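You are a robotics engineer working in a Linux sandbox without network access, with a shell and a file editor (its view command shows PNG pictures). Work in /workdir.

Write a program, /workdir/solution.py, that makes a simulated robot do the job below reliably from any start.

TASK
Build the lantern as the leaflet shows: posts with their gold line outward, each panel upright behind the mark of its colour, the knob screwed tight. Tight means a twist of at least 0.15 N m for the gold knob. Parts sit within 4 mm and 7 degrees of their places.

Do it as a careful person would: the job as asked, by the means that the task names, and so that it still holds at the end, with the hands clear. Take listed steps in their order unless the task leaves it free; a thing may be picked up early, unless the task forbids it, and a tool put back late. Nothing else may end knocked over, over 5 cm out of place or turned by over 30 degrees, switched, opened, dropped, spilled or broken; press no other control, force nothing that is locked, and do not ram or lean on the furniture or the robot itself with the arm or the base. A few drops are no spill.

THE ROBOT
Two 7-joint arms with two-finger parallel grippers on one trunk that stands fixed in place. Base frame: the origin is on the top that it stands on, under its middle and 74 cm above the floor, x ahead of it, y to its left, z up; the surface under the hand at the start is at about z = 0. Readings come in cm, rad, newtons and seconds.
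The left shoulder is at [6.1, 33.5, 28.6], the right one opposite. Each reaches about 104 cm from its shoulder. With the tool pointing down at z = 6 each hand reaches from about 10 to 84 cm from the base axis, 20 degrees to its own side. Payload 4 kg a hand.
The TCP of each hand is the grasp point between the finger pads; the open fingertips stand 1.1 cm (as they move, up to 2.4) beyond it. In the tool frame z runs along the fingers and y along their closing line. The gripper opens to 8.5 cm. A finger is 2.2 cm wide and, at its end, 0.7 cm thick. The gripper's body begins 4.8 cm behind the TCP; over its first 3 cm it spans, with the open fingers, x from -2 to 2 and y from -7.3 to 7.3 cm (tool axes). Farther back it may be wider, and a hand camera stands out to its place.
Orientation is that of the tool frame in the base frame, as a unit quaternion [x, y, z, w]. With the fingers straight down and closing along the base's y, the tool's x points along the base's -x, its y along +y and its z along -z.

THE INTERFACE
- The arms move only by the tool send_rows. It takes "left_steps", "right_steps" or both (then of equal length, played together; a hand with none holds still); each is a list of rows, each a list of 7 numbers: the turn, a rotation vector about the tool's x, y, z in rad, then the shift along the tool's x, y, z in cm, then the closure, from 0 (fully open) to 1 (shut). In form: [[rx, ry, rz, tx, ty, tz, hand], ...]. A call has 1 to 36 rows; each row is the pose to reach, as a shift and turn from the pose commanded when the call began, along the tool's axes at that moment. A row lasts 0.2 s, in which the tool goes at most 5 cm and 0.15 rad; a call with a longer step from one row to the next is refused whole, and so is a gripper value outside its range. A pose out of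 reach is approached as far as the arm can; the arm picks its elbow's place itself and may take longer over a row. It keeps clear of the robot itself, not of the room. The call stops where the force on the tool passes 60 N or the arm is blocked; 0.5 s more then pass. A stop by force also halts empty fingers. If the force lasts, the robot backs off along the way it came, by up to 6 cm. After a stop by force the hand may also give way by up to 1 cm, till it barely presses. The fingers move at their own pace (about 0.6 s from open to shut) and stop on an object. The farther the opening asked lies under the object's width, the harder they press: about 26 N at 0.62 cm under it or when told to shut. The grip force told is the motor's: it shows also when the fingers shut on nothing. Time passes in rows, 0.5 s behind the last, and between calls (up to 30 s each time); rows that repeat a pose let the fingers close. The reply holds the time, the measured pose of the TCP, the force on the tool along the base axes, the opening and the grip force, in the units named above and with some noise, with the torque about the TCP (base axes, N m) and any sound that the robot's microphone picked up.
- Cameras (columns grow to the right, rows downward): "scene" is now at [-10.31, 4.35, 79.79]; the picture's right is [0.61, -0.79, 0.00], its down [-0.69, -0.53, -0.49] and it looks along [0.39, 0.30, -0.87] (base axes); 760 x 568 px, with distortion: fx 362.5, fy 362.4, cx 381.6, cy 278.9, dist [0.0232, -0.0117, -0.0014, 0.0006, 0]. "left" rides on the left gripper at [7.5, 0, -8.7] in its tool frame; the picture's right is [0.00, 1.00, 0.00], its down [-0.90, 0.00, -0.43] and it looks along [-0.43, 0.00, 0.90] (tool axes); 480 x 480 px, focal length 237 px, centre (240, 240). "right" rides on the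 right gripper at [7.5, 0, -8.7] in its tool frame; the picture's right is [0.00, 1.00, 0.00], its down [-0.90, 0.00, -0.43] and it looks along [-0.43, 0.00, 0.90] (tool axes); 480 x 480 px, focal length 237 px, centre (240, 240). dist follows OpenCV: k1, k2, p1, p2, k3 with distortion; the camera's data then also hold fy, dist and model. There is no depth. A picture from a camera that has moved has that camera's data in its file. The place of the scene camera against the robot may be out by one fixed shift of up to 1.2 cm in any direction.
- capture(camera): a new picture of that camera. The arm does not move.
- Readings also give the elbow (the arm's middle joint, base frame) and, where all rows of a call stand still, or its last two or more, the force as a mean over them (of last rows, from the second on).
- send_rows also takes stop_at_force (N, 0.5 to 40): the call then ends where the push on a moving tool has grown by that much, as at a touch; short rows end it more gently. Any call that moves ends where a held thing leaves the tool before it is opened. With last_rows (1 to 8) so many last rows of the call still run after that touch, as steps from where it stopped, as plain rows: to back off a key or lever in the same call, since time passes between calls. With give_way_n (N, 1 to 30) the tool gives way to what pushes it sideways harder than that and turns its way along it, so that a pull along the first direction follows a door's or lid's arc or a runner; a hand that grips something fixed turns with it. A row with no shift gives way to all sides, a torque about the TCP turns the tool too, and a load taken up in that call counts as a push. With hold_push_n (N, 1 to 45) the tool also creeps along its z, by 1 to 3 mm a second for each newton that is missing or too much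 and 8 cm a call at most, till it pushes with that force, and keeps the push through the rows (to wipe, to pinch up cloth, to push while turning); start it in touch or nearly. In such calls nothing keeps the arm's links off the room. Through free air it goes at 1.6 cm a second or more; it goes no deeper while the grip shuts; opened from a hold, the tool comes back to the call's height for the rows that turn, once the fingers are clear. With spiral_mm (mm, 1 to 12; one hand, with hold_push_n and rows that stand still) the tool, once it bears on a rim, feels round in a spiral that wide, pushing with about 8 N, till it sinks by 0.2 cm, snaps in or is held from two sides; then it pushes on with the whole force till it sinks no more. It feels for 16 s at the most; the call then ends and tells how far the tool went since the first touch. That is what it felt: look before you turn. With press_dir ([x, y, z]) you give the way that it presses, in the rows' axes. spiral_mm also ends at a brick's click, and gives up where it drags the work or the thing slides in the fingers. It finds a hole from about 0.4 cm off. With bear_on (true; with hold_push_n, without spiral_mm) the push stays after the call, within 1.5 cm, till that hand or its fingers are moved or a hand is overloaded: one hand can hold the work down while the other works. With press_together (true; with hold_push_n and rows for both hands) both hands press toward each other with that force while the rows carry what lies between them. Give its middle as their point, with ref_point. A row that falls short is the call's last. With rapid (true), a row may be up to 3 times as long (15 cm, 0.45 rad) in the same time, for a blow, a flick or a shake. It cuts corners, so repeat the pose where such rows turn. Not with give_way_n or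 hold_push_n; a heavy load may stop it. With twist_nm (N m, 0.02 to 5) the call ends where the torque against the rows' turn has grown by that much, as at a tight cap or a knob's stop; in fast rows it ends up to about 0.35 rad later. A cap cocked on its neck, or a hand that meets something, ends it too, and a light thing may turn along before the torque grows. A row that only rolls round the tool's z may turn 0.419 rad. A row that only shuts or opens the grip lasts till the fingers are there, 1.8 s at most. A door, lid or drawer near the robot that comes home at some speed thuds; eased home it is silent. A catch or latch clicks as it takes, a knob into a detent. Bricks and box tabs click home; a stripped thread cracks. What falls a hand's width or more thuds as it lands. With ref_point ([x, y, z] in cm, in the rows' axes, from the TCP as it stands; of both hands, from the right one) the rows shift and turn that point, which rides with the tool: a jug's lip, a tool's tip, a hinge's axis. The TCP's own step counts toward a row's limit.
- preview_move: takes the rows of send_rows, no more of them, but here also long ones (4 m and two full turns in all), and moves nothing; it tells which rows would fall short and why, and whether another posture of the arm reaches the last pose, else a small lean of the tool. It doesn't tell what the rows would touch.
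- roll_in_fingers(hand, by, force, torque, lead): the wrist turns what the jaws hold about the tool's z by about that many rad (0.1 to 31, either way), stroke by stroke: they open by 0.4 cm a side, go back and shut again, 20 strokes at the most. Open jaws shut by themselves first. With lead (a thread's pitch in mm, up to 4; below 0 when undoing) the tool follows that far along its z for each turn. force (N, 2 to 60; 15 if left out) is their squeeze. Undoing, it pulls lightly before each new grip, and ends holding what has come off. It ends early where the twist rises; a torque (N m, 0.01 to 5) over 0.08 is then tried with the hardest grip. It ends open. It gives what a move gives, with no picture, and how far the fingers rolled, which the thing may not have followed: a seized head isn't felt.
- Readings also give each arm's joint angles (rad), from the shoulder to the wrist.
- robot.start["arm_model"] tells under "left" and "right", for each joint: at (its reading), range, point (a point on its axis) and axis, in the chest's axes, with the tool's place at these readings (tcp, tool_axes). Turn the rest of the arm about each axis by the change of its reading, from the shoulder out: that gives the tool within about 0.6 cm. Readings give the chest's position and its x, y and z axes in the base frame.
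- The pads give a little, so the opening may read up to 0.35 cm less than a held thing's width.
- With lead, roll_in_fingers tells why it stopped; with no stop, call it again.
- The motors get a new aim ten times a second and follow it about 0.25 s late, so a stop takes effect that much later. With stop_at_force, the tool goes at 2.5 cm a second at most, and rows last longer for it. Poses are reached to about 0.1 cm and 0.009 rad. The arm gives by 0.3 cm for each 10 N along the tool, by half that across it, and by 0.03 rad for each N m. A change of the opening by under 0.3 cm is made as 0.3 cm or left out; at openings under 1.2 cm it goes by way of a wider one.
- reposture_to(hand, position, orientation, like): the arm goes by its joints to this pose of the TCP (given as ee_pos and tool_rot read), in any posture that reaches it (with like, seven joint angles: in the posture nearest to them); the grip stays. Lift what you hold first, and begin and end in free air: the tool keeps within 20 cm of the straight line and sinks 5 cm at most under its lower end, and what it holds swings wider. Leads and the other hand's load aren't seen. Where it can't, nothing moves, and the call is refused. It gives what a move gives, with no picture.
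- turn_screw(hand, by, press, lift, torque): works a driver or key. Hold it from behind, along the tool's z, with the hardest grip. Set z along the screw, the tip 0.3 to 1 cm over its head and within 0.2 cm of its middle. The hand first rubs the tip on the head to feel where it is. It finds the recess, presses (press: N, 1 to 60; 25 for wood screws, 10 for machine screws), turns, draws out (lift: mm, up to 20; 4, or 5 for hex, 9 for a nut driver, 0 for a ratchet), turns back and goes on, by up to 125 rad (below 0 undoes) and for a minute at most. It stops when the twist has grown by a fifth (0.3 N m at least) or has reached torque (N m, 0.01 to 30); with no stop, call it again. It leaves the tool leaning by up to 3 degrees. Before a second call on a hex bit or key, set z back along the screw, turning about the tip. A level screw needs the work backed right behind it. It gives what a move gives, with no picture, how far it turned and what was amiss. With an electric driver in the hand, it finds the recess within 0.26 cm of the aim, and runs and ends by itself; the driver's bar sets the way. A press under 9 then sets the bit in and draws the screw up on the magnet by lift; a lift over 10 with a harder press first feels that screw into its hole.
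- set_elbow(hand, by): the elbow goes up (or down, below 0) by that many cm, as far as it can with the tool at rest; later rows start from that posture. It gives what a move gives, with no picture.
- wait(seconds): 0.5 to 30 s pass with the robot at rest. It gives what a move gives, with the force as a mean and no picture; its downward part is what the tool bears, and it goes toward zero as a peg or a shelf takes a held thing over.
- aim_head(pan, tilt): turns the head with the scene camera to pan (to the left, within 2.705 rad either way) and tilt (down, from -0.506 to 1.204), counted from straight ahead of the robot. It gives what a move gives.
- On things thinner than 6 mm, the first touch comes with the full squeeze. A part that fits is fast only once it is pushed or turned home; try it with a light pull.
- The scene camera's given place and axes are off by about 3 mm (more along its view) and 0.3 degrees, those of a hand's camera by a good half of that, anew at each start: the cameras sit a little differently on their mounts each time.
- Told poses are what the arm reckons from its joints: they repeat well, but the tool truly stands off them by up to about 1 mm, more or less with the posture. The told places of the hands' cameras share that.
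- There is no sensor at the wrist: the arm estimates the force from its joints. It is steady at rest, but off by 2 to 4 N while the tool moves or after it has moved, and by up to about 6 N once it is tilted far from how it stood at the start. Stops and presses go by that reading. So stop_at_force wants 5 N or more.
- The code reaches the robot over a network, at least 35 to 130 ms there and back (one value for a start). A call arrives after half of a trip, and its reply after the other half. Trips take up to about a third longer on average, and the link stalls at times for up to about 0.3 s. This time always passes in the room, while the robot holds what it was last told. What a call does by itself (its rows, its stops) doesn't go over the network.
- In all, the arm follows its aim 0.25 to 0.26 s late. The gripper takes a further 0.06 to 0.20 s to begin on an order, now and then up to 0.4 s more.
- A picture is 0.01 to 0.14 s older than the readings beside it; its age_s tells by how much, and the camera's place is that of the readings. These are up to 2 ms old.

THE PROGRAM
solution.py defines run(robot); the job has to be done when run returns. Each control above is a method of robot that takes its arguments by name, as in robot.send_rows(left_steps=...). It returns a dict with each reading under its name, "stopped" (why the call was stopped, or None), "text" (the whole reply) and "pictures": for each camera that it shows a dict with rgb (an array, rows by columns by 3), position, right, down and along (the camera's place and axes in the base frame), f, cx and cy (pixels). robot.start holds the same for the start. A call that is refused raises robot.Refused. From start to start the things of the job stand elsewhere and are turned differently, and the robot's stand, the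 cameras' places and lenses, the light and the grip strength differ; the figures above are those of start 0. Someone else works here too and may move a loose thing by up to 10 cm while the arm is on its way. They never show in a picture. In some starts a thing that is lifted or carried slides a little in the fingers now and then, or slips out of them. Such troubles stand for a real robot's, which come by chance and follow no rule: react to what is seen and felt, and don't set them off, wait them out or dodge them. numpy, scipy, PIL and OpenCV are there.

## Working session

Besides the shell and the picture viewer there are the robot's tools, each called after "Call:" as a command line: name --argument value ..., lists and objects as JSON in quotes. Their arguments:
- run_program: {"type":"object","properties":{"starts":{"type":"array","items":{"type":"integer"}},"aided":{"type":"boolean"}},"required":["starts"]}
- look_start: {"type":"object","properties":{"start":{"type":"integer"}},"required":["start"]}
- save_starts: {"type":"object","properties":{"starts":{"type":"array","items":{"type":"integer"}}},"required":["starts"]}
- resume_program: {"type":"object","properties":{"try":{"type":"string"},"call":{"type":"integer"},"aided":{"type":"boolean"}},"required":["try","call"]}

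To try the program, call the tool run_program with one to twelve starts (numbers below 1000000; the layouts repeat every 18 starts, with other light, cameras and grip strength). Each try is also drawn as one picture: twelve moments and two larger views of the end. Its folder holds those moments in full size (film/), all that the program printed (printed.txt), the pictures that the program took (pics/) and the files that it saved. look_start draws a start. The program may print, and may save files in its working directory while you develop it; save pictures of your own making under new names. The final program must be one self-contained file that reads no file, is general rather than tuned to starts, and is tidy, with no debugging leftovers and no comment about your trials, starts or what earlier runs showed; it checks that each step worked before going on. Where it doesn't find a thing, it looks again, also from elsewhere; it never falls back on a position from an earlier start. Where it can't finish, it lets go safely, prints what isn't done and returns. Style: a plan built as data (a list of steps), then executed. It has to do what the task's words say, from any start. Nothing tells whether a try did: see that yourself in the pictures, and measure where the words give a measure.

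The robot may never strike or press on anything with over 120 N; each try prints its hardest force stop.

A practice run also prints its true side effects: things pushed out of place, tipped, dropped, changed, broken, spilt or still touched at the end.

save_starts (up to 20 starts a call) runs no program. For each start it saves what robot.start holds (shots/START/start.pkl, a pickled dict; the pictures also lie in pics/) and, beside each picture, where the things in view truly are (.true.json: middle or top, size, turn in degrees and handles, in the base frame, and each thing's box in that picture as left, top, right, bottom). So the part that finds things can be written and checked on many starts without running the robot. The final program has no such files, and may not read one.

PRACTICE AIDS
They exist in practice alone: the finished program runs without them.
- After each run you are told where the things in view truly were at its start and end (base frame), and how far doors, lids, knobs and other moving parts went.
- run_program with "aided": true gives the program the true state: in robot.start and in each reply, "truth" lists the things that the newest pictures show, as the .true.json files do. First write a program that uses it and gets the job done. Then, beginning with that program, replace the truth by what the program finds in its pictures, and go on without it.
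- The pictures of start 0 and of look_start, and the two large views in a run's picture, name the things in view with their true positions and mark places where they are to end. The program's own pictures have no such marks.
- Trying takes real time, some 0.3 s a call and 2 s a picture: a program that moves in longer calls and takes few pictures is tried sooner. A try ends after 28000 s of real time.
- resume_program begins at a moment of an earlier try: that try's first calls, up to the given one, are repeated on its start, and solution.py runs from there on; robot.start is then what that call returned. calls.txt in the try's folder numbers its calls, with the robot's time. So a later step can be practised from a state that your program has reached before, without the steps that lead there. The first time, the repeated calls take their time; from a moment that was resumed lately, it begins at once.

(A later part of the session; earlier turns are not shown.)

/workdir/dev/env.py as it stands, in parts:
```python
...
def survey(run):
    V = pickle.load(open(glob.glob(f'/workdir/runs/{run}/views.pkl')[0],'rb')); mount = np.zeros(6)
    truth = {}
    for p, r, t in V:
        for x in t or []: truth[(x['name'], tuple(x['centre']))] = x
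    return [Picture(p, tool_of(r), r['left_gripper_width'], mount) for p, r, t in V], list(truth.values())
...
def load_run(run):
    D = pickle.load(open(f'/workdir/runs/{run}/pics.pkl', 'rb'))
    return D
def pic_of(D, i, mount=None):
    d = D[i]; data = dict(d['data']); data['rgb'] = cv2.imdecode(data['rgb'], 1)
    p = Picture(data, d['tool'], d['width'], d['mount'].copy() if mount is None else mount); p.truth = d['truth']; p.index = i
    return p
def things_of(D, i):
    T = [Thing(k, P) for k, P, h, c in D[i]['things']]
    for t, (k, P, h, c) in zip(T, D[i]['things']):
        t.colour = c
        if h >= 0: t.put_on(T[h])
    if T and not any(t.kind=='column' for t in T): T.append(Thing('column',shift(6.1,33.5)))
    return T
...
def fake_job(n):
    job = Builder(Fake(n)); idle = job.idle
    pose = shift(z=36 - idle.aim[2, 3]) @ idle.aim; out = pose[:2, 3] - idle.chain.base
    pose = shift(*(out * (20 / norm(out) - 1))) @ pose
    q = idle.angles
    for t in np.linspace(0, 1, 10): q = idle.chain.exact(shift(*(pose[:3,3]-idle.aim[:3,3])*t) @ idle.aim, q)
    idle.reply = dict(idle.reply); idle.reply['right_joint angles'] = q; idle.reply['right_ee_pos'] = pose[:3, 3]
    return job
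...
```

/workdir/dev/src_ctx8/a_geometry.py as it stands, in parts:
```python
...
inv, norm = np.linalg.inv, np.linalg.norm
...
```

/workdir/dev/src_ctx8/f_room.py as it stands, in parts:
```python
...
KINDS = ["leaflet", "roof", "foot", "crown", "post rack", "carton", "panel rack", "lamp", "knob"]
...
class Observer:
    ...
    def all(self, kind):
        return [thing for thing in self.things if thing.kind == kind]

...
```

```bash
cd /workdir && cat > dev/t59.py <<'E'
# offline replay of the survey
exec(open('/workdir/dev/env.py').read())
import os
for run in sys.argv[1:]:
    if not os.path.exists(f'/workdir/runs/{run}/pics.pkl'): continue
    D=load_run(run); job=fake_job(int(run.split('start')[1])%18); n=next(i for i,d in enumerate(D) if len({t[0] for t in d['things']}-{'carton','leaflet','column'})>=9)
    P=[pic_of(D,i,job.mount) for i in range(n)]; it=iter(P); job.high_view=lambda *a:[p for p in [next(it,None)] if p]
    job.arm.go=lambda *a,**k:None; job.arm.grip=lambda *a:None; t0=time.time()
    try: job.survey()
    except Trouble as e: print(run,e); continue
    old=things_of(D,n+10); out=[]
    for t in job.things:
        if not t.holder:
            o=[x for x in old if x.kind==t.kind]; d=norm(o[0].middle-t.middle) if o else 99
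            if d>.45: out.append('%s %.1f'%(t.kind,d))
    print(run,n,len(job.overview),'%.0fs'%(time.time()-t0),*out,'missing',[k for k in KINDS if not job.all(k)],flush=True)
E
python dev/t59.py 030_start{60,84,85,86,87,88} 028_start{54,56,58} > dev/o1.txt & python dev/t59.py 029_start{73,75,77,79,80,81} 028_start{64,65} 025_start53 > dev/o2.txt; wait; cat dev/o1.txt dev/o2.txt
```

```text
030_start60 7 7 14s column 0.5 missing []
030_start84 7 7 16s column 0.5 missing []
030_start85 7 7 20s column 0.5 missing []
030_start86 7 7 19s column 0.5 missing []
030_start87 7 7 20s column 0.5 missing []
030_start88 7 7 13s column 0.5 missing []
028_start54 not found: post rack
028_start56 7 7 20s column 0.5 missing []
028_start58 7 7 18s column 0.5 crown 0.5 knob 0.6 missing []
029_start73 7 7 21s column 0.5 leaflet 11.0 missing []
029_start75 7 7 20s column 0.5 missing []
029_start77 7 7 20s column 0.5 missing []
029_start79 7 7 22s column 0.5 missing []
029_start80 7 7 20s column 0.5 missing []
029_start81 7 7 20s column 0.5 missing []
028_start64 7 7 16s column 0.5 missing []
028_start65 7 7 18s column 0.5 knob 0.7 missing []
025_start53 7 7 21s column 0.5 missing []
```

```bash
cd /workdir; ls; ls dev src; wc -l src/*; cat dev/build.sh; cat dev/t59.py
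```

```text
dev
pics
runs
shots
solution.py
src
start0
dev:
a.png
b.png
base.py
build.sh
cal0.pkl
cal12.pkl
crop.py
e1.py
ed.py
env.py
exp_survey.py
fallen.pkl
keep.pkl
kin.py
knobsets.pkl
lg.sh
loads.pkl
lows.py
m1.png
m2.png
mont.py
o.png
o073.png
o090.png
o1.txt
o2.txt
o355.png
patch.py
patch_drop.py
patch_knob.py
patch_plain.py
posts.pkl
seated.pkl
shares.py
sim.py
sim2.py
sim3.py
sim4.py
src_ctx4
src_ctx5
src_ctx6
src_ctx7
src_ctx8
stops.py
t1.py
t10.py
t11.py
t12.py
t13.py
t14.py
t15.py
t16.py
t17.py
t18.py
t19.py
t2.py
t20.py
t21.py
t22.py
t23.py
t24.py
t25.py
t26.py
t27.py
t28.py
t29.py
t3.py
t30.py
t31.py
t32.py
t33.py
t34.py
t35.py
t36.py
t37.py
t38.py
t39.py
t4.py
t40.py
t41.py
t42.py
t43.py
t44.py
t45.py
t46.py
t47.py
t48.py
t49.py
t5.py
t50.py
t51.py
t52.py
t53.py
t54.py
t55.py
t56.py
t57.py
t58.py
t59.py
t6.py
t7.py
t8.py
t9.py
vis.py

src:
a_geometry.py
b_things.py
c_arm.py
d_vision.py
e_plan.py
f_room.py
g_build.py
z_dev.py
   198 src/a_geometry.py
   156 src/b_things.py
   158 src/c_arm.py
   321 src/d_vision.py
   223 src/e_plan.py
   335 src/f_room.py
   455 src/g_build.py
    99 src/z_dev.py
  1945 total
#!/bin/bash
cd /workdir/src
{ for f in a_geometry b_things c_arm d_vision e_plan f_room g_build; do cat $f.py; [ $f != g_build ] && printf '\n\n'; done
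if [ "$1" != clean ]; then cat ../dev/patch.py z_dev.py; fi; } > /workdir/solution.py
python -m py_compile /workdir/solution.py; rm -rf /workdir/__pycache__
# offline replay of the survey
exec(open('/workdir/dev/env.py').read())
import os
for run in sys.argv[1:]:
    if not os.path.exists(f'/workdir/runs/{run}/pics.pkl'): continue
    D=load_run(run); job=fake_job(int(run.split('start')[1])%18); n=next(i for i,d in enumerate(D) if len({t[0] for t in d['things']}-{'carton','leaflet','column'})>=9)
    P=[pic_of(D,i,job.mount) for i in range(n)]; it=iter(P); job.high_view=lambda *a:[p for p in [next(it,None)] if p]
    job.arm.go=lambda *a,**k:None; job.arm.grip=lambda *a:None; t0=time.time()
    try: job.survey()
    except Trouble as e: print(run,e); continue
    old=things_of(D,n+10); out=[]
    for t in job.things:
        if not t.holder:
            o=[x for x in old if x.kind==t.kind]; d=norm(o[0].middle-t.middle) if o else 99
            if d>.45: out.append('%s %.1f'%(t.kind,d))
    print(run,n,len(job.overview),'%.0fs'%(time.time()-t0),*out,'missing',[k for k in KINDS if not job.all(k)],flush=True)
```

```bash
cd /workdir; cat src/a_geometry.py src/b_things.py
```

```text
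"""Builds the six-sided lantern with the left arm and its hand camera.

Lengths are in cm and angles in rad; poses are 4 x 4 matrices in the base frame.
Every thing is a set of convex pieces, which serve to find it in pictures and to
keep the arm clear of it.
"""
from collections import namedtuple
from contextlib import suppress
from copy import copy
from functools import lru_cache, partial
from itertools import combinations, product

import cv2
import numpy as np
from scipy.linalg import eigvalsh
from scipy.optimize import linear_sum_assignment
from scipy.sparse.csgraph import dijkstra
from scipy.spatial import ConvexHull, cKDTree
from scipy.spatial.transform import Rotation


class Trouble(Exception):
    """A step did not work out as planned."""


class NoWay(Trouble):
    """The arm can't get somewhere; nothing has moved."""


class Slipped(Trouble):
    """The held part has left the fingers."""


# ---------------------------------------------------------------- geometry

X, Y, Z = np.eye(3)
DEG = np.pi / 180
SIXTH = np.pi / 3
inv, norm = np.linalg.inv, np.linalg.norm


def shift(x=0.0, y=0.0, z=0.0):
    pose = np.eye(4)
    pose[:3, 3] = x, y, z
    return pose


def spin(axis, angle=1.0):
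    pose = np.eye(4)
    pose[:3, :3] = cv2.Rodrigues(np.asarray(axis, float) * angle)[0]
    return pose


def screw(six):
    """The pose for a shift and a rotation vector."""
    return shift(*six[:3]) @ spin(six[3:])


def unscrew(pose):
    return np.r_[pose[:3, 3], Rotation.from_matrix(pose[:3, :3]).as_rotvec()]


def moved(pose, points):
    return points @ pose[:3, :3].T + pose[:3, 3]


def thinned(points, pitch):
    return points[np.unique(np.round(points / pitch), axis=0, return_index=True)[1]]


def heading(pose):
    return np.arctan2(pose[1, 0], pose[0, 0])


def tilt(pose):
    return np.arccos(np.clip(pose[2, 2], -1, 1))


def turns(pose, count):
    return [pose @ spin(Z, k * 2 * np.pi / count) for k in range(count)]


def pointing_down(yaw, lean):
    """A tool that points down; a lean above 0 puts its camera on the under side."""
    return spin(Z, yaw) @ spin(Y, np.pi - lean)


class Piece:
    """A convex solid of one colour."""

    def __init__(self, points, colour=None, pose=np.eye(4)):
        points = moved(pose, np.array(points, float))
        hull = ConvexHull(points)
        self.colour = colour
        self.corners = points[hull.vertices]
        self.triangles = points[hull.simplices]
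        self.planes = hull.equations[np.unique(hull.equations.round(3) + 0.0, axis=0, return_index=True)[1]]

    def edges(self):
        """Each edge's two ends and the normals of its two faces."""
        on = abs(self.corners @ self.planes[:, :3].T + self.planes[:, 3]) < 2e-3
        for i, j in combinations(range(len(on)), 2):
            faces = self.planes[on[i] & on[j], :3]
            if len(faces) == 2:
                yield self.corners[i], self.corners[j], faces[0], faces[1]

    def skin(self, pitch):
        """Points all over the surface, about pitch apart."""
        points = []
        for a, b, c in self.triangles:
            n = int(np.ceil(max(norm(b - a), norm(c - a), norm(c - b)) / pitch))
            u, v = (np.array([(i, j) for i in range(n + 1) for j in range(n + 1 - i)]) / n).T
            points.append(a + u[:, None] * (b - a) + v[:, None] * (c - a))
        return thinned(np.concatenate([self.corners] + points), pitch / 1.3)


def box(xs, ys, zs, colour=None, pose=np.eye(4)):
    """A box; a single number for xs or ys is a width about the middle."""
    xs, ys = ((-s / 2, s / 2) if np.isscalar(s) else s for s in (xs, ys))
    return Piece(list(product(xs, ys, zs)), colour, pose)


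def lathe(sides, profile, colour=None, pose=np.eye(4)):
    """A many-sided solid from (radius, height) pairs, with a corner on the x axis."""
    angles = np.arange(sides) * 2 * np.pi / sides
    return Piece([(r * np.cos(a), r * np.sin(a), z) for r, z in profile for a in angles], colour, pose)


def rounded(sides, profile, colour):
    """A many-sided solid with a face across the x axis."""
    return lathe(sides, profile, colour, spin(Z, np.pi / sides))


class Solid:
    """Several convex pieces, for quick tests on many points."""

    def __init__(self, pieces):
        self.pieces = pieces
        self.planes = np.concatenate([p.planes for p in pieces])
        self.firsts = np.cumsum([0] + [len(p.planes) for p in pieces[:-1]])
        self.corners = np.concatenate([p.corners for p in pieces])
        self.first_corners = np.cumsum([0] + [len(p.corners) for p in pieces[:-1]])
        self.low, self.high = self.corners.min(0), self.corners.max(0)
        self.middle = (self.low + self.high) / 2
        self.radius = norm(self.corners - self.middle, axis=1).max()

    def distances(self, points):
        """From each point to each piece."""
        return np.maximum.reduceat(points @ self.planes[:, :3].T + self.planes[:, 3], self.firsts, axis=1)

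    def hides(self, points, eye, slack=0.03):
        """Which points lie behind the solid as seen from the eye."""
        rays = points - eye
        height = self.planes[:, :3] @ eye + self.planes[:, 3] + slack
        rate = rays @ self.planes[:, :3].T
        cross = -height / np.where(abs(rate) < 1e-9, 1e-9, rate)
        enter = np.maximum.reduceat(np.where(rate <= -1e-9, cross, 0), self.firsts, axis=1)
        leave = np.minimum.reduceat(np.where(rate > -1e-9, cross, 1), self.firsts, axis=1)
        return (np.maximum(enter, 0) < np.minimum(leave, 1)).any(1)


# ---------------------------------------------------------------- the hand

OPEN = 8.5


def linkage(width):
    """The angle of the finger links and the place (y, z) of a fingertip's pivot."""
    angle = np.arccos((width / 2 - 0.57) / np.hypot(3.7, 4.4)) - np.arctan2(4.4, 3.7)
    return angle, np.array([width / 2 + 0.75, -7.75 + 3.7 * np.sin(angle) + 4.4 * np.cos(angle)])


def fingertip(width):
    """How far the fingertips stand beyond the TCP."""
    return linkage(width)[1][1] + 4.45


@lru_cache(None)
def hand(width):
    """The gripper, its camera and the wrist in the tool frame."""
    angle, pivot = linkage(width)
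    driver, spring = np.array([3.06, -8.35]), np.array([1.32, -7.75])
    knuckle = driver + 3.17 * np.array([np.cos(angle - 0.12), np.sin(angle - 0.12)])
    coupler = pivot + (1.8, -0.65)
    ring = np.array([(np.cos(a), np.sin(a)) for a in np.arange(8) * np.pi / 4])
    pad = [(width / 2 + y, pivot[1] + z) for y, z in ((0, 0.6), (0, 4.45), (0.7, 4.45), (1.35, 1.4))]
    outlines = [(1.1, pad),
                (1.35, [*(pivot + 0.6 * ring), *(coupler + 0.6 * ring), pad[3]]),
                (1.95, [*(pivot + 0.55 * ring), *(spring + 0.55 * ring)]),
                (1.4, [*(driver + 0.8 * ring), *(knuckle + 0.8 * ring), *(coupler + 0.6 * ring)])]
    fingers = [Piece([(x, side * y, z) for y, z in outline for x in (-half, half)])
               for half, outline in outlines for side in (-1, 1)]
    return Solid(fingers + [box(4.0, 4.6, (-8, -4.8)),
                            lathe(12, [(2.2, -6.5), (3.9, -9.5), (3.9, -14.2)]),
                            box((-5.7, 0), 5.0, (-13, -8)),
                            box((0, 10.0), 4.8, (-12.5, -8)),
                            box((0, 8.5), 10.0, (-19.5, -14.5)),
                            lathe(10, [(5.0, -14.2), (5.0, -32)])])
# ---------------------------------------------------------------- the things

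FOOT_TOP, ROD_TOP, RING = 2.0, 19.7, 7.2
TENON, SHOULDER, POST_LENGTH = 1.4, 12.35, 13.6
PANEL_HEIGHT, FRAME, PLATE, ROOF_TOP = 10.8, 0.43, 0.8, 4.6
CROWN_SEAT, ROOF_SEAT = FOOT_TOP - TENON + SHOULDER, 14.5
KNOB_SEAT = ROOF_SEAT + ROOF_TOP
CORNERS = [spin(Z, k * SIXTH) @ shift(RING) for k in range(6)]
SIDES = [spin(Z, (k + 0.5) * SIXTH) for k in range(6)]
POST_RACK, PANEL_RACK = (9.6, 16.0, 2.2), (17.0, 11.6, 2.2)
POST_SLOTS = [shift(x, y, 0.8) for x, y in product((-2.5, 2.5), (-5.5, 0, 5.5))]
PANEL_SLOTS = [shift(x, y, 0.6) for x, y in product((-4.2, 4.2), (-4.0, 0, 4.0))]
# Spots (x, z) on a panel's face that are redder (1) or less red (-1) than its ground: blossoms or a coin.
PANEL_PRINTS = {"cream": (1, [(-0.8, 8.95), (-1.65, 5.1), (1.35, 6.6), (1.45, 3.2)]),
                "red": (-1, [(-1.1, 6.9), (1.1, 6.9), (-0.8, 7.7), (0.8, 7.7)])}


def post_pieces():
    body = (TENON, SHOULDER)
    core = [(0.61, 0), (0.234, 0.655), (-0.684, 0.125), (-0.684, -0.125), (0.234, -0.655)]
    pieces = [Piece([(x, y, z) for x, y in core for z in body], "red"),
              box(1.08, 1.08, (0, TENON), "tan"),
              rounded(4, [(0.495, SHOULDER), (0.495, POST_LENGTH - 0.4), (0.18, POST_LENGTH)], "tan")]
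    for side, rail in product((-1, 1), ((0.28, 0.53), (-0.53, -0.28))):
        pieces.append(box((0.3, 0.96), rail, body, "red", spin(Z, side * 2 * SIXTH)))
    return pieces


def either_way_up(length, count):
    return turns(np.eye(4), count) + turns(shift(z=length) @ spin(X, np.pi), count)


class Shape:
    """What all things of one kind share: their solid, edges and points to look at.

    rests are the tilts in degrees at which it is searched for on the table; likenesses
    are the turns after which it looks much the same from afar. contrasts tell whether its
    surroundings and its prints are brighter (1) or darker (-1) than it, where that is known.
    """

    def __init__(self, pieces, prints=(), repeat=2 * np.pi, pitch=1.0, rests=(0,), likenesses=(np.eye(4),), contrasts=(0, 0)):
        self.solid, self.repeat, self.likenesses = Solid(pieces), repeat, likenesses
        self.hull = Piece(self.solid.corners)
        self.skin = thinned(np.concatenate([piece.skin(max(pitch, 0.9)) for piece in pieces]), 0.5)
        self.bulk = self.skin.mean(0) * Z
        self.rests = [self.laid_flat(spin(Y, rest * DEG) @ shift(*-self.bulk)) for rest in rests]
        lines = [(a, b, first, second, (first + second) * contrasts[0]) for piece in pieces for a, b, first, second in piece.edges()]
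        for piece in prints:
            face = pieces[0].planes[(pieces[0].planes @ np.r_[piece.corners.mean(0), 1]).argmax(), :3]
            lines += [(a, b, face, -face, (face - first - second) * contrasts[1]) for a, b, first, second in piece.edges()
                      if max(first @ face, second @ face) > 0.99]
        edges = np.array([(a + (b - a) * part, (b - a) / norm(b - a), *rest) for a, b, *rest in lines
                          for part in np.linspace(0, 1, 2 * int(norm(b - a) / pitch * 2 + 1) + 1)[1::2]])
        point, _, first, second, _ = edges.transpose(1, 0, 2)
        bare = [self.solid.distances(point + 0.02 * way).min(1) > 0
                for way in (first + second, 2 * first - second, 2 * second - first)]
        self.edges = edges[np.all(bare, axis=0) | ((first * second).sum(1) < -0.99)]
        probes = []
        for piece in [*pieces, *prints]:
            for point in piece.skin(pitch):
                normal = piece.planes[piece.planes @ np.r_[point, 1] > -1e-3, :3].mean(0)
                inward = (piece.corners.mean(0) - point) * (0.12 if piece in pieces else 0.4)
                probes.append((point + inward, normal, piece.colour))
        self.probes, self.normals, self.colours = map(np.array, zip(*probes))

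    def laid_flat(self, pose, on_side=False):
        """The nearest pose in which it rests on the table, on any face of its hull or on one along its axis."""
        faces = self.hull.planes[abs(self.hull.planes[:, 2]) < (0.01 if on_side else 2)]
        face = faces[(faces[:, :3] @ pose[2, :3]).argmin()]
        normal, middle = pose[:3, :3] @ face[:3], moved(pose, self.solid.middle)
        axis = np.cross(Z, normal)
        pose = shift(*middle) @ spin(axis / max(norm(axis), 1e-9), np.arccos(min(-normal[2], 1))) @ shift(*-middle) @ pose
        return shift(z=-face[3] - pose[2, 3]) @ pose


def rack_shape(size, opening, slots):
    return Shape([box(*size[:2], (0, size[2]), "tan")],
                 [box(*opening, (size[2] - 0.02, size[2]), "any", shift(*slot[:2, 3])) for slot in slots], np.pi, contrasts=(0, -1))


SHAPES = {
    "foot": Shape([lathe(6, [(9.2, 0), (9.2, FOOT_TOP)], "brown"), lathe(8, [(0.3, FOOT_TOP), (0.3, ROD_TOP)], "any")],
                  [box(1.2, 1.2, (FOOT_TOP - 0.02, FOOT_TOP), "any", corner) for corner in CORNERS]
                  + [box((6.8, 7.68), 3.68, (FOOT_TOP - 0.02, FOOT_TOP), "mark", side) for side in SIDES], SIXTH),
    "crown": Shape([lathe(6, [(9.0, 0), (9.0, PLATE)], "brown"), lathe(6, [(2.0, PLATE), (2.0, 2.55), (1.72, 2.8)], "brown")],
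                   [box(0.86, 0.86, (PLATE - 0.02, PLATE), "brown", corner) for corner in CORNERS], SIXTH),
    "roof": Shape([lathe(6, [(10.0, 0), (10.0, 0.8), (2.4, 3.2)], "red"), rounded(20, [(1.46, 3.2), (1.46, ROOF_TOP)], "red")],
                  repeat=SIXTH),
    "lamp": Shape([rounded(24, [(2.02, 0), (2.02, 2.8)], "white"), rounded(24, [(1.62, 2.8), (1.45, 4.2), (0.87, 4.8)], "gold")],
                  repeat=0, pitch=0.7),
    "knob": Shape([rounded(20, [(1.28, 0), (1.37, 0.12), (1.37, 1.35), (0.6, 1.8)], "gold"),
                   rounded(20, [(0.6, 1.8), (0.88, 2.28), (0.85, 2.72), (0.15, 3.3)], "gold")],
                  repeat=0, pitch=0.6, rests=(0, 90, 111)),
    "post": Shape(post_pieces(), pitch=0.6, rests=(), likenesses=either_way_up(POST_LENGTH, 12)),
    "panel": Shape([box(6.2, 0.4, (0, PANEL_HEIGHT), "any")],
                   [box(6.2 - 2 * FRAME, (0.18, 0.2), (FRAME, PANEL_HEIGHT - FRAME), "any", side) for side in turns(np.eye(4), 2)],
                   np.pi, 0.8, rests=(), likenesses=either_way_up(PANEL_HEIGHT, 2), contrasts=(1, 1)),
    "post rack": rack_shape(POST_RACK, (1.2, 1.2), POST_SLOTS),
    "panel rack": rack_shape(PANEL_RACK, (6.45, 0.55), PANEL_SLOTS),
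    "column": Shape([lathe(12, [(5.2, 0), (5.2, 32.6)], "any")], pitch=2.5),
    "carton": Shape([box(22.0, 15.0, (0, 12.0), "tan")], repeat=np.pi, pitch=2.5),
    "leaflet": Shape([Piece([(x, y, z) for x, z in ((7, 0), (-7, 0), (-7, 26.6)) for y in (-21, 21)], "white")], pitch=2.5),
}


class Thing:
    """One thing in the room; it moves with its holder, if it has one.

    haunts are the places where it may be when it is missed, each as a holder or None and a pose relative to that.
    """

    def __init__(self, kind, pose, holder=None):
        self.kind, self.shape, self.pose = kind, SHAPES[kind], pose
        self.holder, self.load, self.colour, self.haunts = None, [], None, []
        self.put_on(holder)

    def put_on(self, holder):
        if self.holder:
            self.holder.load.remove(self)
        if holder:
            holder.load.append(self)
        self.holder = holder

    @property
    def group(self):
        return [self, *self.load]

    @property
    def place(self):
        return self.pose[:3, 3]

    @property
    def middle(self):
        return moved(self.pose, self.shape.solid.middle)

    def move_to(self, pose):
        change = pose @ inv(self.pose)
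        for thing in self.group:
            thing.pose = change @ thing.pose

    def is_near(self, pose):
        """Whether it fills much the same room as it would in another pose."""
        corners = self.shape.solid.corners
        return cKDTree(moved(pose, corners)).query(moved(self.pose, corners))[0].max() < 0.45

    def is_buried(self, things):
        """Whether much of it would lie inside one of some other things."""
        near = [thing for thing in things
                if thing is not self and norm(thing.middle - self.middle) < thing.shape.solid.radius + self.shape.solid.radius]
        return any((thing.shape.solid.distances(moved(inv(thing.pose) @ self.pose, self.shape.skin)).min(1) < -0.25).mean() > 0.3
                   for thing in near)

    def settle(self):
        """Takes it to rest flat on the table if it nearly does."""
        if self.is_near(flat := self.shape.laid_flat(self.pose)):
            self.move_to(flat)
```

```bash
cd /workdir; cat src/c_arm.py src/d_vision.py
```

```text
# ---------------------------------------------------------------- the arm

class Chain:
    """Forward and inverse kinematics of one arm."""

    def __init__(self, start, side):
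        model = start["arm_model"][side]
        axes, origin = np.array(start["chest axes"], float).T, np.array(start["chest position"], float)
        self.at = np.array(model["at"])
        self.low, self.high = np.array(model["range"]).T
        self.points = np.array(model["point"]) @ axes.T + origin
        self.axes = np.array(model["axis"]) @ axes.T
        self.axes /= norm(self.axes, axis=1)[:, None]
        self.tcp = axes @ model["tcp"] + origin
        self.tool = Rotation.from_matrix(axes @ np.array(model["tool_axes"]).T).as_matrix()
        self.base = self.points[0, :2]
        self.shoulder = np.r_[self.base, self.points[1, 2]]
        upright, points, _ = self.forward(np.zeros(7))
        self.links = np.diff([*points[1::2, 2], upright[2, 3]])

    def forward(self, angles):
        """The tool's pose, and a point on each joint's axis and its direction."""
        turn, offset = np.eye(3), np.zeros(3)
        points, axes = np.empty((7, 3)), np.empty((7, 3))
        for i in range(7):
            points[i], axes[i] = turn @ self.points[i] + offset, turn @ self.axes[i]
            turn = turn @ cv2.Rodrigues(self.axes[i] * (angles[i] - self.at[i]))[0]
            offset = points[i] - turn @ self.points[i]
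        pose = shift(*(turn @ self.tcp + offset))
        pose[:3, :3] = turn @ self.tool
        return pose, points, axes

    def postures(self, pose, swivel):
        """Joint angles for a pose with the third joint at swivel, the links' small side offsets left out."""
        wrist = pose[:3, 3] - self.links[2] * pose[:3, 2] - self.shoulder
        upper, lower = self.links[:2]
        bend = np.arccos(np.clip((wrist @ wrist - upper ** 2 - lower ** 2) / (2 * upper * lower), -1, 1))
        ahead, aside = lower * np.sin(bend) * np.cos(swivel), lower * np.sin(bend) * np.sin(swivel)
        out = wrist[0] ** 2 + wrist[1] ** 2 - aside ** 2
        if out < 25 or not 0.3 < bend < self.high[3]:
            return []
        swing = np.arctan2(aside, out ** 0.5) - np.arctan2(wrist[1], wrist[0])
        pitch = np.arctan2(out ** 0.5, wrist[2]) - np.arctan2(ahead, upper + lower * np.cos(bend))
        rest = (spin(Z, -swing) @ spin(Y, pitch) @ spin(Z, swivel) @ spin(Y, bend)).T[:3, :3] @ pose[:3, :3]
        both = [np.array([swing, pitch, swivel, bend, np.arctan2(flip * rest[1, 2], flip * rest[0, 2]),
                          flip * np.arccos(np.clip(rest[2, 2], -1, 1)), np.arctan2(-flip * rest[2, 1], flip * rest[2, 0])])
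                for flip in (1, -1)]
        return [angles for angles in both if (abs(angles) < self.high - 0.09).all() and abs(swing) < 2.4]

    def reach(self, pose, near):
        """The posture for a pose that follows on from a near one, or None."""
        return next((angles for angles in self.postures(pose, near[2]) if abs(angles - near).max() < 1.3), None)

    def exact(self, pose, angles):
        """Corrects a posture for the links' side offsets."""
        for _ in range(3):
            now, points, axes = self.forward(angles)
            error = np.r_[(pose - now)[:3, 3] / 30, unscrew(pose @ inv(now))[3:]]
            jacobian = np.c_[np.cross(axes, now[:3, 3] - points) / 30, axes].T
            angles = angles + jacobian.T @ np.linalg.solve(jacobian @ jacobian.T + 1e-3 * np.eye(6), error)
        return angles


class Arm:
    """Moves one arm and keeps track of what it was last told and what it read."""

    def __init__(self, robot, side):
        self.robot, self.side = robot, side
        self.chain = Chain(robot.start, side)
        self.reply = robot.start
        self.aim = self.pose
        self.closure = 1 - self.opening / OPEN
        self.held = 0

    def reading(self, name):
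        return np.array(self.reply[f"{self.side}_{name}"], float)

    @property
    def pose(self):
        pose = shift(*self.reading("ee_pos"))
        pose[:3, :3] = Rotation.from_quat(self.reading("tool_rot")).as_matrix()
        return pose

    @property
    def angles(self):
        return self.reading("joint angles")

    @property
    def width(self):
        return float(self.reading("gripper_width"))

    @property
    def opening(self):
        """The width to the nearest mm, for the hand's shape."""
        return round(min(self.width, OPEN), 1)

    def call(self, control, aim, **arguments):
        """Runs one control; tells whether it was stopped."""
        try:
            self.reply = getattr(self.robot, control)(**arguments)
        except self.robot.Refused as refusal:
            raise NoWay(f"the robot refused a move ({refusal})")
        stopped = self.reply["stopped"]
        self.aim = self.pose if stopped or aim is None else aim
        if "left the tool" in (stopped or "") or self.width < self.held / 2:
            self.held = 0
            raise Slipped("the part slipped out of the fingers")
        return bool(stopped)

    def rows(self, poses, **options):
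        rows = [[*map(float, np.roll(unscrew(inv(self.aim) @ pose), 3)), self.closure] for pose in poses]
        return self.call("send_rows", None if "hold_push_n" in options else poses[-1], **{f"{self.side}_steps": rows}, **options)

    def line(self, goal, step=2.5, **options):
        """Goes straight to a pose and rests there; tells whether it was stopped on the way."""
        start, way = self.aim, unscrew(inv(self.aim) @ goal)
        count = int(max(1, np.ceil(norm(way[:3]) / step), np.ceil(norm(way[3:]) / 0.12)))
        poses = [start @ screw(way * k / count) for k in range(1, count + 1)] + [goal]
        return any(self.rows(poses[i:i + 36], **options) for i in range(0, len(poses), 36))

    def is_at(self, goal):
        miss = unscrew(inv(goal) @ self.pose)
        return norm(miss[:3]) < 0.35 and norm(miss[3:]) < 0.04

    def go(self, goal, step=2.5, **options):
        """A straight move that has to arrive."""
        for _ in range(2):
            if self.line(goal, step, **options):
                raise Trouble("the hand met something on its way")
            if self.is_at(goal):
                return
            self.aim = self.pose
        raise Trouble("the arm fell short of its aim")

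    def go_to(self, place):
        if norm(way := place - self.aim[:3, 3]) > 0.01:
            self.go(shift(*way) @ self.aim, step=2)

    def grip(self, width):
        self.closure, self.held = float(1 - width / OPEN), 0
        self.rows([self.aim] * 4)

    def swing(self, angles, pose=None, halvings=2):
        """Goes by the joints to a posture; in shorter stages if the robot refuses."""
        pose = self.chain.forward(angles)[0] if pose is None else pose
        try:
            stopped = self.call("reposture_to", pose, hand=self.side, position=pose[:3, 3].tolist(),
                                orientation=Rotation.from_matrix(pose[:3, :3]).as_quat().tolist(), like=angles.tolist())
        except NoWay:
            if not halvings:
                raise
            self.swing((self.angles + angles) / 2, None, halvings - 1)
            return self.swing(angles, pose, halvings - 1)
        if stopped:
            raise Trouble("the arm met something on its way")
        if not self.is_at(pose):
            self.aim = self.pose
            raise Trouble("the arm fell short of its aim")
# ---------------------------------------------------------------- pictures

COLOURS = ["table", "any", "red", "brown", "tan", "white", "gold", "cream", "mark"]


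def ramp(value, low, high):
    return np.clip((value - low) / (high - low), 0, 1)


def colour_maps(rgb, free):
    """How much each pixel speaks for (+) or against (-) each colour, judged against the blue table."""
    logs = np.log(rgb + 4)
    blue = free & (logs[..., 2] - logs[..., 0] > 0.2) & (logs[..., 2] - logs[..., 1] > 0.07) & (rgb[..., 2] > 45)
    if blue.sum() > 3000:
        logs = logs - np.median(logs[blue], axis=0) + np.log([104, 128, 154])
    warm, cool, light = logs[..., 0] - logs[..., 1], logs[..., 2] - logs[..., 1], logs[..., 1] - np.log(128)
    table = ramp(cool - warm, 0.14, 0.26) * ramp(cool, 0.03, 0.1)
    red = ramp(warm, 0.4, 0.65) * ramp(light + warm, -0.55, -0.3)
    brown = ramp(warm, -0.02, 0.08) * ramp(light + warm, 0.2, -0.1) * ramp(cool, -0.4, -0.25) * (1 - red)
    yellow = ramp(warm, 0.0, 0.08) * ramp(warm, 0.65, 0.45)
    tan = yellow * ramp(cool, -0.1, -0.2) * ramp(cool, -0.85, -0.65) * ramp(light, -0.9, -0.5)
    gold = yellow * ramp(cool, -0.35, -0.6)
    white = ramp(abs(warm), 0.18, 0.1) * ramp(abs(cool + 0.05), 0.25, 0.15) * ramp(light, -0.1, 0.15)
    cream = ramp(abs(warm - 0.22), 0.28, 0.2) * ramp(abs(cool + 0.12), 0.17, 0.1) * ramp(light, -0.9, -0.3)
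    glare = ramp(rgb.min(2), 215, 240)
    mark = np.maximum(red, ramp(light, 0.1, 0.3) * (1 - table))
    against = [1 - table, red, brown, tan, white, gold, np.max([cream, white, glare], axis=0), mark]
    return np.stack([1.3 * table - 0.3] + [colour - table for colour in against], -1).astype(np.float32)


@lru_cache(None)
def hand_mask(width, eye, focal, size):
    """Which pixels of the hand camera the hand itself leaves free."""
    eye = np.reshape(eye, (4, 4))
    u, v = np.meshgrid(*[(np.arange(0, size, 4) + 2 - size / 2) / focal] * 2)
    far = moved(eye, 40 * np.c_[u.ravel(), v.ravel(), np.ones(u.size)])
    hidden = Solid(hand(width).pieces[:-3]).hides(far, eye[:3, 3], slack=-0.15).reshape(u.shape)
    return cv2.resize(hidden.astype(np.float32), (size, size)) == 0


class Picture:
    """A picture of the hand camera; mount is the shared correction to the camera's told pose."""

    def __init__(self, data, tool, width, mount):
        self.told = shift(*data["position"])
        self.told[:3, :3] = Rotation.from_matrix(np.array([data["right"], data["down"], data["along"]]).T).as_matrix()
        self.mount, self.focal = mount, data["f"]
        self.centre = np.array([data["cx"], data["cy"]]) - 0.5
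        self.size = len(data["rgb"])
        self.rgb = cv2.GaussianBlur(np.asarray(data["rgb"], np.float32), (0, 0), 0.7)
        self.eye = inv(tool) @ self.told
        self.free = hand_mask(width, tuple(self.eye.round(2).ravel()), self.focal, self.size)
        self.maps = colour_maps(self.rgb, self.free)

    def imagined(self, tool):
        """The same camera with the tool elsewhere, to tell what would be in view."""
        other = copy(self)
        other.told = tool @ self.eye
        return other

    @property
    def pose(self):
        return self.told @ screw(self.mount)

    def pixels(self, points):
        local = moved(inv(self.pose), points)
        return local[..., :2] / np.maximum(local[..., 2:], 0.01) * self.focal + self.centre

    def cells(self, points, free):
        """The nearest row and column for each point, and whether the picture shows that place."""
        u, v = np.moveaxis(np.clip(self.pixels(points) + 0.5, 0, self.size - 1).astype(int), -1, 0)
        return v, u, (np.minimum(u, v) > 2) & (np.maximum(u, v) < self.size - 3) & free[v, u]

    def sample(self, pixels):
        flat = pixels.reshape(len(pixels), -1, 2).astype(np.float32)
        return cv2.remap(self.rgb, flat, None, cv2.INTER_LINEAR, borderMode=cv2.BORDER_REPLICATE).reshape(*pixels.shape[:-1], 3)

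    def shows(self, points, things):
        """Which points are in view and hidden by none of the things."""
        shown = self.cells(points, self.free)[2]
        for thing in things:
            back, solid = inv(thing.pose), thing.shape.solid
            local, eye = moved(back, points), moved(back, self.pose[:3, 3])
            rays = local - eye
            near = shown & (norm(np.cross(rays, solid.middle - eye), axis=1) < solid.radius * norm(rays, axis=1))
            if near.any():
                shown[near] = ~solid.hides(local[near], eye)
        return shown

    def without(self, things, margin=0, above=0):
        """The free pixels that show none of the things, their pieces that end below some height left out."""
        free = self.free.astype(np.uint8)
        for thing in things:
            for piece in thing.shape.solid.pieces:
                points = moved(thing.pose, piece.corners)
                points = points[moved(inv(self.pose), points)[:, 2] > 1]
                if len(points) > 2 and points[:, 2].max() > above:
                    cv2.fillConvexPoly(free, cv2.convexHull(self.pixels(points).round().astype(np.int32)), 0)
        return cv2.erode(free, np.ones((2 * margin + 1,) * 2)) > 0

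    def explained(self, things):
        """How well each pixel has the colour of a thing that is known to be there."""
        return np.max([self.maps[..., colour_codes(thing)[0]].clip(0) * ~self.without([thing]) for thing in things], axis=0)


# ---------------------------------------------------------------- finding things by colour

def colour_codes(thing):
    return np.array([COLOURS.index(thing.colour or colour) for colour in thing.shape.colours])


def probes_of(thing, rest, members):
    """Points to look at on a thing in a resting pose, and on the table round it, with their colours."""
    parts = [(rest @ inv(thing.pose) @ member.pose, member.shape) for member in members]
    points = np.concatenate([moved(pose, shape.probes) for pose, shape in parts])
    normals = np.concatenate([shape.normals @ pose[:3, :3].T for pose, shape in parts])
    colours = np.concatenate([colour_codes(member) for member in members])
    outline = moved(rest, thing.shape.solid.corners)[:, :2]
    outline = outline[ConvexHull(outline).vertices]
    for a, b in zip(outline, np.roll(outline, -1, 0)):
        out = np.r_[b[1] - a[1], a[0] - b[0], 0] / norm(b - a)
        rim = np.c_[np.linspace(a, b, int(norm(b - a)) + 3)[1:-1], np.zeros(int(norm(b - a)) + 1)] + 0.7 * out
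        points, normals = np.r_[points, rim], np.r_[normals, [out + 0.3 * Z] * len(rim)]
        colours = np.r_[colours, [0] * len(rim)]
    keep = normals[:, 2] > -0.5
    for pose, shape in parts[1:]:
        keep &= (colours == 0) | ~shape.solid.hides(moved(inv(pose), points + 0.6 * normals), moved(inv(pose), 200 * Z))
    keep = np.flatnonzero(keep)
    keep = np.random.default_rng(0).permutation(keep)
    rank = np.array([(colours[keep[:i]] == colours[k]).sum() for i, k in enumerate(keep)])
    keep = keep[np.argsort(rank, kind="stable")][:min(200, (rank < 80).sum())]
    return points[keep], normals[keep], colours[keep]


def colour_score(places, probes, pictures, masks):
    """How well the colours agree, from -1 to 1, for each (x, y, yaw)."""
    points, normals, colours = probes
    cos, sin = np.cos(places[:, 2:]), np.sin(places[:, 2:])

    def turned(v):
        return np.stack([cos * v[:, 0] - sin * v[:, 1], sin * v[:, 0] + cos * v[:, 1], 0 * cos + v[:, 2]], -1)

    points, normals = turned(points) + places[:, None] * (1, 1, 0), turned(normals)
    total, count = 0, 0
    for picture, mask in zip(pictures, masks):
        v, u, seen = picture.cells(points, mask)
        seen &= np.einsum("ijk,ijk->ij", normals, picture.pose[:3, 3] - points) > 0
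        total, count = total + picture.maps[v, u, colours] * seen, count + seen
    kinds = np.unique(colours)[:, None] == colours
    return ((total @ kinds.T) / (count @ kinds.T + 0.15 * kinds.sum(1))).mean(1)


def agreement(things, pictures, around):
    """How well the colours agree with some things where they are believed to be."""
    scores = []
    for thing, picture in product(things, pictures):
        points, normals = moved(thing.pose, thing.shape.probes), thing.shape.normals @ thing.pose[:3, :3].T
        shown = ((picture.pose[:3, 3] - points) * normals).sum(1) > 0
        shown[shown] = picture.shows((points + 0.5 * normals)[shown], around)
        v, u, _ = picture.cells(points[shown], picture.free)
        scores += list(picture.maps[v, u, colour_codes(thing)[shown]])
    return np.mean(scores or [0])


def leaders(places, scores, each, count):
    """The best places, but only a few from each part of the table."""
    places = places[np.argsort(-scores)][:20 * count]
    cells = np.unique(places[:, :2] // 5, axis=0, return_inverse=True)[1].ravel()
    order = np.argsort(cells, kind="stable")
    rank = np.arange(len(order)) - np.searchsorted(cells[order], cells[order])
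    return places[np.sort(order[rank < each])][:count]


def search(thing, pictures, known, middle, radius):
    """Likely places for a thing within a radius by its colours: (score, pose) pairs, the best first."""
    masks = [picture.without(known) for picture in pictures]
    taken = cKDTree(np.concatenate([[(1e3, 1e3)]] + [moved(t.pose, t.shape.skin)[:, :2] for t in known]))
    pitch = np.clip(thing.shape.solid.radius / 6, 0.7, 2.5)
    axis = np.arange(-radius, radius + pitch, pitch)
    grid = np.array([xy for xy in product(axis, axis) if np.hypot(*xy) <= radius]) + middle[:2]
    spots = [picture.cells(np.c_[grid, np.full(len(grid), 1.0)], mask) for picture, mask in zip(pictures, masks)]
    filled = sum(picture.maps[v, u, 1] * seen for picture, (v, u, seen) in zip(pictures, spots)) > 0
    grid = grid[filled & (taken.query(grid)[0] > 1.0)]
    rng, found = np.random.default_rng(0), []
    for rest in thing.shape.rests if len(grid) else ():
        probes = probes_of(thing, rest, thing.group)
        repeat = thing.shape.repeat if tilt(rest) < 0.1 else 2 * np.pi
        yaws = np.arange(0, repeat + 1e-6, 0.2 if pitch > 1 else 0.5) + heading(thing.pose) - repeat / 2
        places = np.array([(*xy, yaw) for xy in grid for yaw in yaws
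                           if thing.kind != "leaflet" or xy @ (np.cos(yaw), np.sin(yaw)) < 0])
        for count, each, keep in ((15, 40, 4000), (60, 8, 400), (None, 2, 24)):
            few = [array[:count] for array in probes]
            scores = np.concatenate([colour_score(chunk, few, pictures, masks)
                                     for chunk in np.array_split(places, len(places) // 10000 + 1)])
            places = leaders(places, scores, each, keep)
        for spread in (0.6, 0.5, 0.4, 0.25, 0.15, 0.1):
            trials = places + rng.normal(size=(16, *places.shape)) * spread * (pitch, pitch, 0.25 * (repeat > 0))
            trials[0] = places
            scores = colour_score(trials.reshape(-1, 3), probes, pictures, masks).reshape(16, -1)
            places = trials[scores.argmax(0), np.arange(len(places))]
        found += [(score, shift(*place[:2]) @ spin(Z, place[2]) @ rest) for score, place in zip(scores.max(0), places)]
    return sorted(found, key=lambda pair: -pair[0])


def search_fallen(thing, pictures, known, middle, radius):
    """Likely poses for a thing that may lie or lean any way within a radius: (score, pose) pairs, the best first."""
    rng, solid = np.random.default_rng(0), thing.shape.solid
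    few = rng.permutation(len(thing.shape.probes))[:120]
    probes, colours = thing.shape.probes[few] - solid.middle, colour_codes(thing)[few]
    main = np.bincount(colours).argmax()
    masks = [(picture.without(known, margin=2, above=3), picture.explained(known) + 0.25) for picture in pictures]

    def evidence(points, codes, normals=None):
        total, count = 0, 0
        for picture, (mask, doubt) in zip(pictures, masks):
            v, u, seen = picture.cells(points, mask)
            sight = points - picture.pose[:3, 3]
            facing = 1 if normals is None else abs(np.einsum("ijk,ijk->ij", normals, sight)) / norm(sight, axis=2)
            total, count = total + (picture.maps[v, u, codes] - doubt[v, u]) * seen * facing, count + seen
        return total / (count + 3) - (points[..., 2] < -0.2)

    def scores(places, count):
        axes = Rotation.from_rotvec(places[:, 3:]).as_matrix().transpose(0, 2, 1)
        return evidence(probes[:count] @ axes + places[:, None, :3], colours[:count], thing.shape.normals[few[:count]] @ axes).mean(1)

    axis = np.arange(-radius, radius, 0.9)
    grid = np.stack(np.meshgrid(axis + middle[0], axis + middle[1], np.arange(0.5, 16, 0.9)), -1).reshape(-1, 3)
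    places = np.repeat(leaders(grid, evidence(grid, main), 100, 500), 120, axis=0)
    places = np.c_[places, Rotation.random(len(places), random_state=0).as_rotvec()]
    for count, keep, spread in ((12, 600, 1.2), (25, 400, 1.0), (40, 200, 0.8), (40, 100, 0.6), (60, 60, 0.5),
                                (60, 40, 0.4), (120, 30, 0.3), (120, 30, 0.2), (120, 30, 0.1)):
        places = leaders(places, scores(places, count), keep // 3, keep)
        for _ in range(2):
            trials = places + rng.normal(size=(12, *places.shape)) * spread * np.repeat((1, 1.5 / solid.radius), 3)
            trials[0] = places
            places = trials[scores(trials.reshape(-1, 6), count).reshape(12, -1).argmax(0), np.arange(len(places))]
    found = [(score, screw(place) @ shift(*-solid.middle)) for score, place in zip(scores(places, None), places)]
    return sorted(found, key=lambda pair: -pair[0])


# ---------------------------------------------------------------- fitting things by their edges

def visible_edges(picture, things, around):
    """Points on the outlines and creases that a picture should show, with the edges' directions and bright sides."""
    edges = np.concatenate([thing.shape.edges @ thing.pose[:3, :3].T + np.outer([1, 0, 0, 0, 0], thing.place)
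                            for thing in things])
    point, along, first, second, bright = edges.transpose(1, 0, 2)
    sight = picture.pose[:3, 3] - point
    sight /= norm(sight, axis=1)[:, None]
    facing = np.sort([(first * sight).sum(1), (second * sight).sum(1)], axis=0)
    keep = (facing[1] > 0) & ((facing[0] < 0) | (facing[0] > 0.15) & ((first * second).sum(1) < 0.6) & ~bright.any(1))
    keep &= abs((along * sight).sum(1)) < 0.97
    keep[keep] = picture.shows(point[keep], around)
    return point[keep], along[keep], bright[keep]


def find_edges(picture, things, around, reach):
    """Looks across each visible edge for the step in colour: points, pixel normals, pixels, found."""
    point, along, bright = visible_edges(picture, things, around)
    if not len(point):
        return point, np.zeros((0, 2)), np.zeros((0, 2)), np.zeros(0, bool)
    pixel = picture.pixels(point)
    tangent = picture.pixels(point + 0.01 * along) - pixel
    tangent /= norm(tangent, axis=1)[:, None]
    normal = tangent[:, ::-1] * (-1, 1)
    across = np.arange(-reach - 2, reach + 2.1, 0.25)
    spots = pixel[:, None, None] + normal[:, None, None] * across[:, None, None] + tangent[:, None, None] * [[-1], [0], [1]]
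    profile = picture.sample(spots).mean(2)
    rise, across = profile[:, 4:] - profile[:, :-4], across[2:-2]
    lighter = ((picture.pixels(point + 0.01 * bright) - pixel) * normal).sum(1)
    slope = norm(rise, axis=-1) * (rise.sum(2) * lighter[:, None] >= 0)
    peaks = (slope >= np.roll(slope, 1, 1)) & (slope >= np.roll(slope, -1, 1)) & (abs(across) <= reach)
    best = (np.sqrt(slope) * peaks * np.exp(-(across / reach) ** 2)).argmax(1)
    height = (slope * peaks)[np.arange(len(best)), best]
    weight = np.clip(slope - 0.7 * height[:, None], 0, None) * (abs(across - across[best, None]) < 1.3) + 1e-9
    offset = (weight * across).sum(1) / weight.sum(1)
    return point, normal, pixel + normal * offset[:, None], height > 3


def fit(thing, pictures, around, play, frame=None, mount_play=(0,) * 6, reaches=(5, 3, 2, 1.5, 1.5), members=None):
    """Moves a thing until its edges lie on those in the pictures; gives the share that do, across its worst direction.

    play is how far it is likely to be off along and about the axes of frame, by default its own pose.
    With mount_play the camera's mount is corrected along with it.
    """
    frame, play = thing.pose if frame is None else frame, np.r_[play, mount_play]
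    axes, start, change = frame[:3, :3], inv(frame) @ thing.pose, np.zeros(12)
    for reach in reaches:
        rows, misses = [np.zeros((0, 12))], []
        pivot = frame[:3, 3] + axes @ (change * play)[:3]
        for picture in pictures:
            point, normal, pixel, found = find_edges(picture, members or thing.group, around, reach)
            local = moved(inv(picture.pose), point)
            slope = np.c_[normal, -(normal * local[:, :2]).sum(1) / local[:, 2]] * picture.focal / local[:, 2:]
            push = slope @ picture.pose[:3, :3].T
            rows.append(np.c_[push @ axes, np.cross(point - pivot, push) @ axes, -slope, -np.cross(local, slope)])
            misses += list(np.where(found, ((pixel - picture.pixels(point)) * normal).sum(1), 1e3))
        rows, misses, step = np.concatenate(rows), np.array(misses), np.zeros(12)
        ways, rows = (rows[:, :3] / norm(rows[:, :3], axis=1)[:, None])[:, play[:3] > 0], rows * play
        if (misses < 1e3).sum() < 8:
            return 0.0
        for scale in np.geomspace(reach, max(0.35, reach / 5), 6):
            weight = 1 / (1 + ((misses - rows @ step) / scale) ** 2) ** 2
            step = np.linalg.solve((rows.T * weight) @ rows + np.eye(12), (rows.T * weight) @ misses - change)
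        change += step
        thing.move_to(frame @ screw((change * play)[:6]) @ start)
        pictures[0].mount += (step * play)[6:]
    met, doubt = ways[abs(misses - rows @ step) < 0.8], 4 * np.eye(ways.shape[1])
    worst = eigvalsh(met.T @ met + doubt, ways.T @ ways + doubt)[0]
    return 0.0 if thing.is_buried(around) else min(len(met) / (len(ways) + 8), worst + 0.15)


def best_fit(thing, starts, merit, favour=0.025):
    """Fits a thing from several poses and leaves it at the best result; the first start is favoured."""
    results = []
    for start in starts:
        thing.move_to(start)
        results.append((merit() + favour * (not results), thing.pose))
    best, pose = max(results, key=lambda result: result[0], default=(0, thing.pose))
    thing.move_to(pose)
    return best
```

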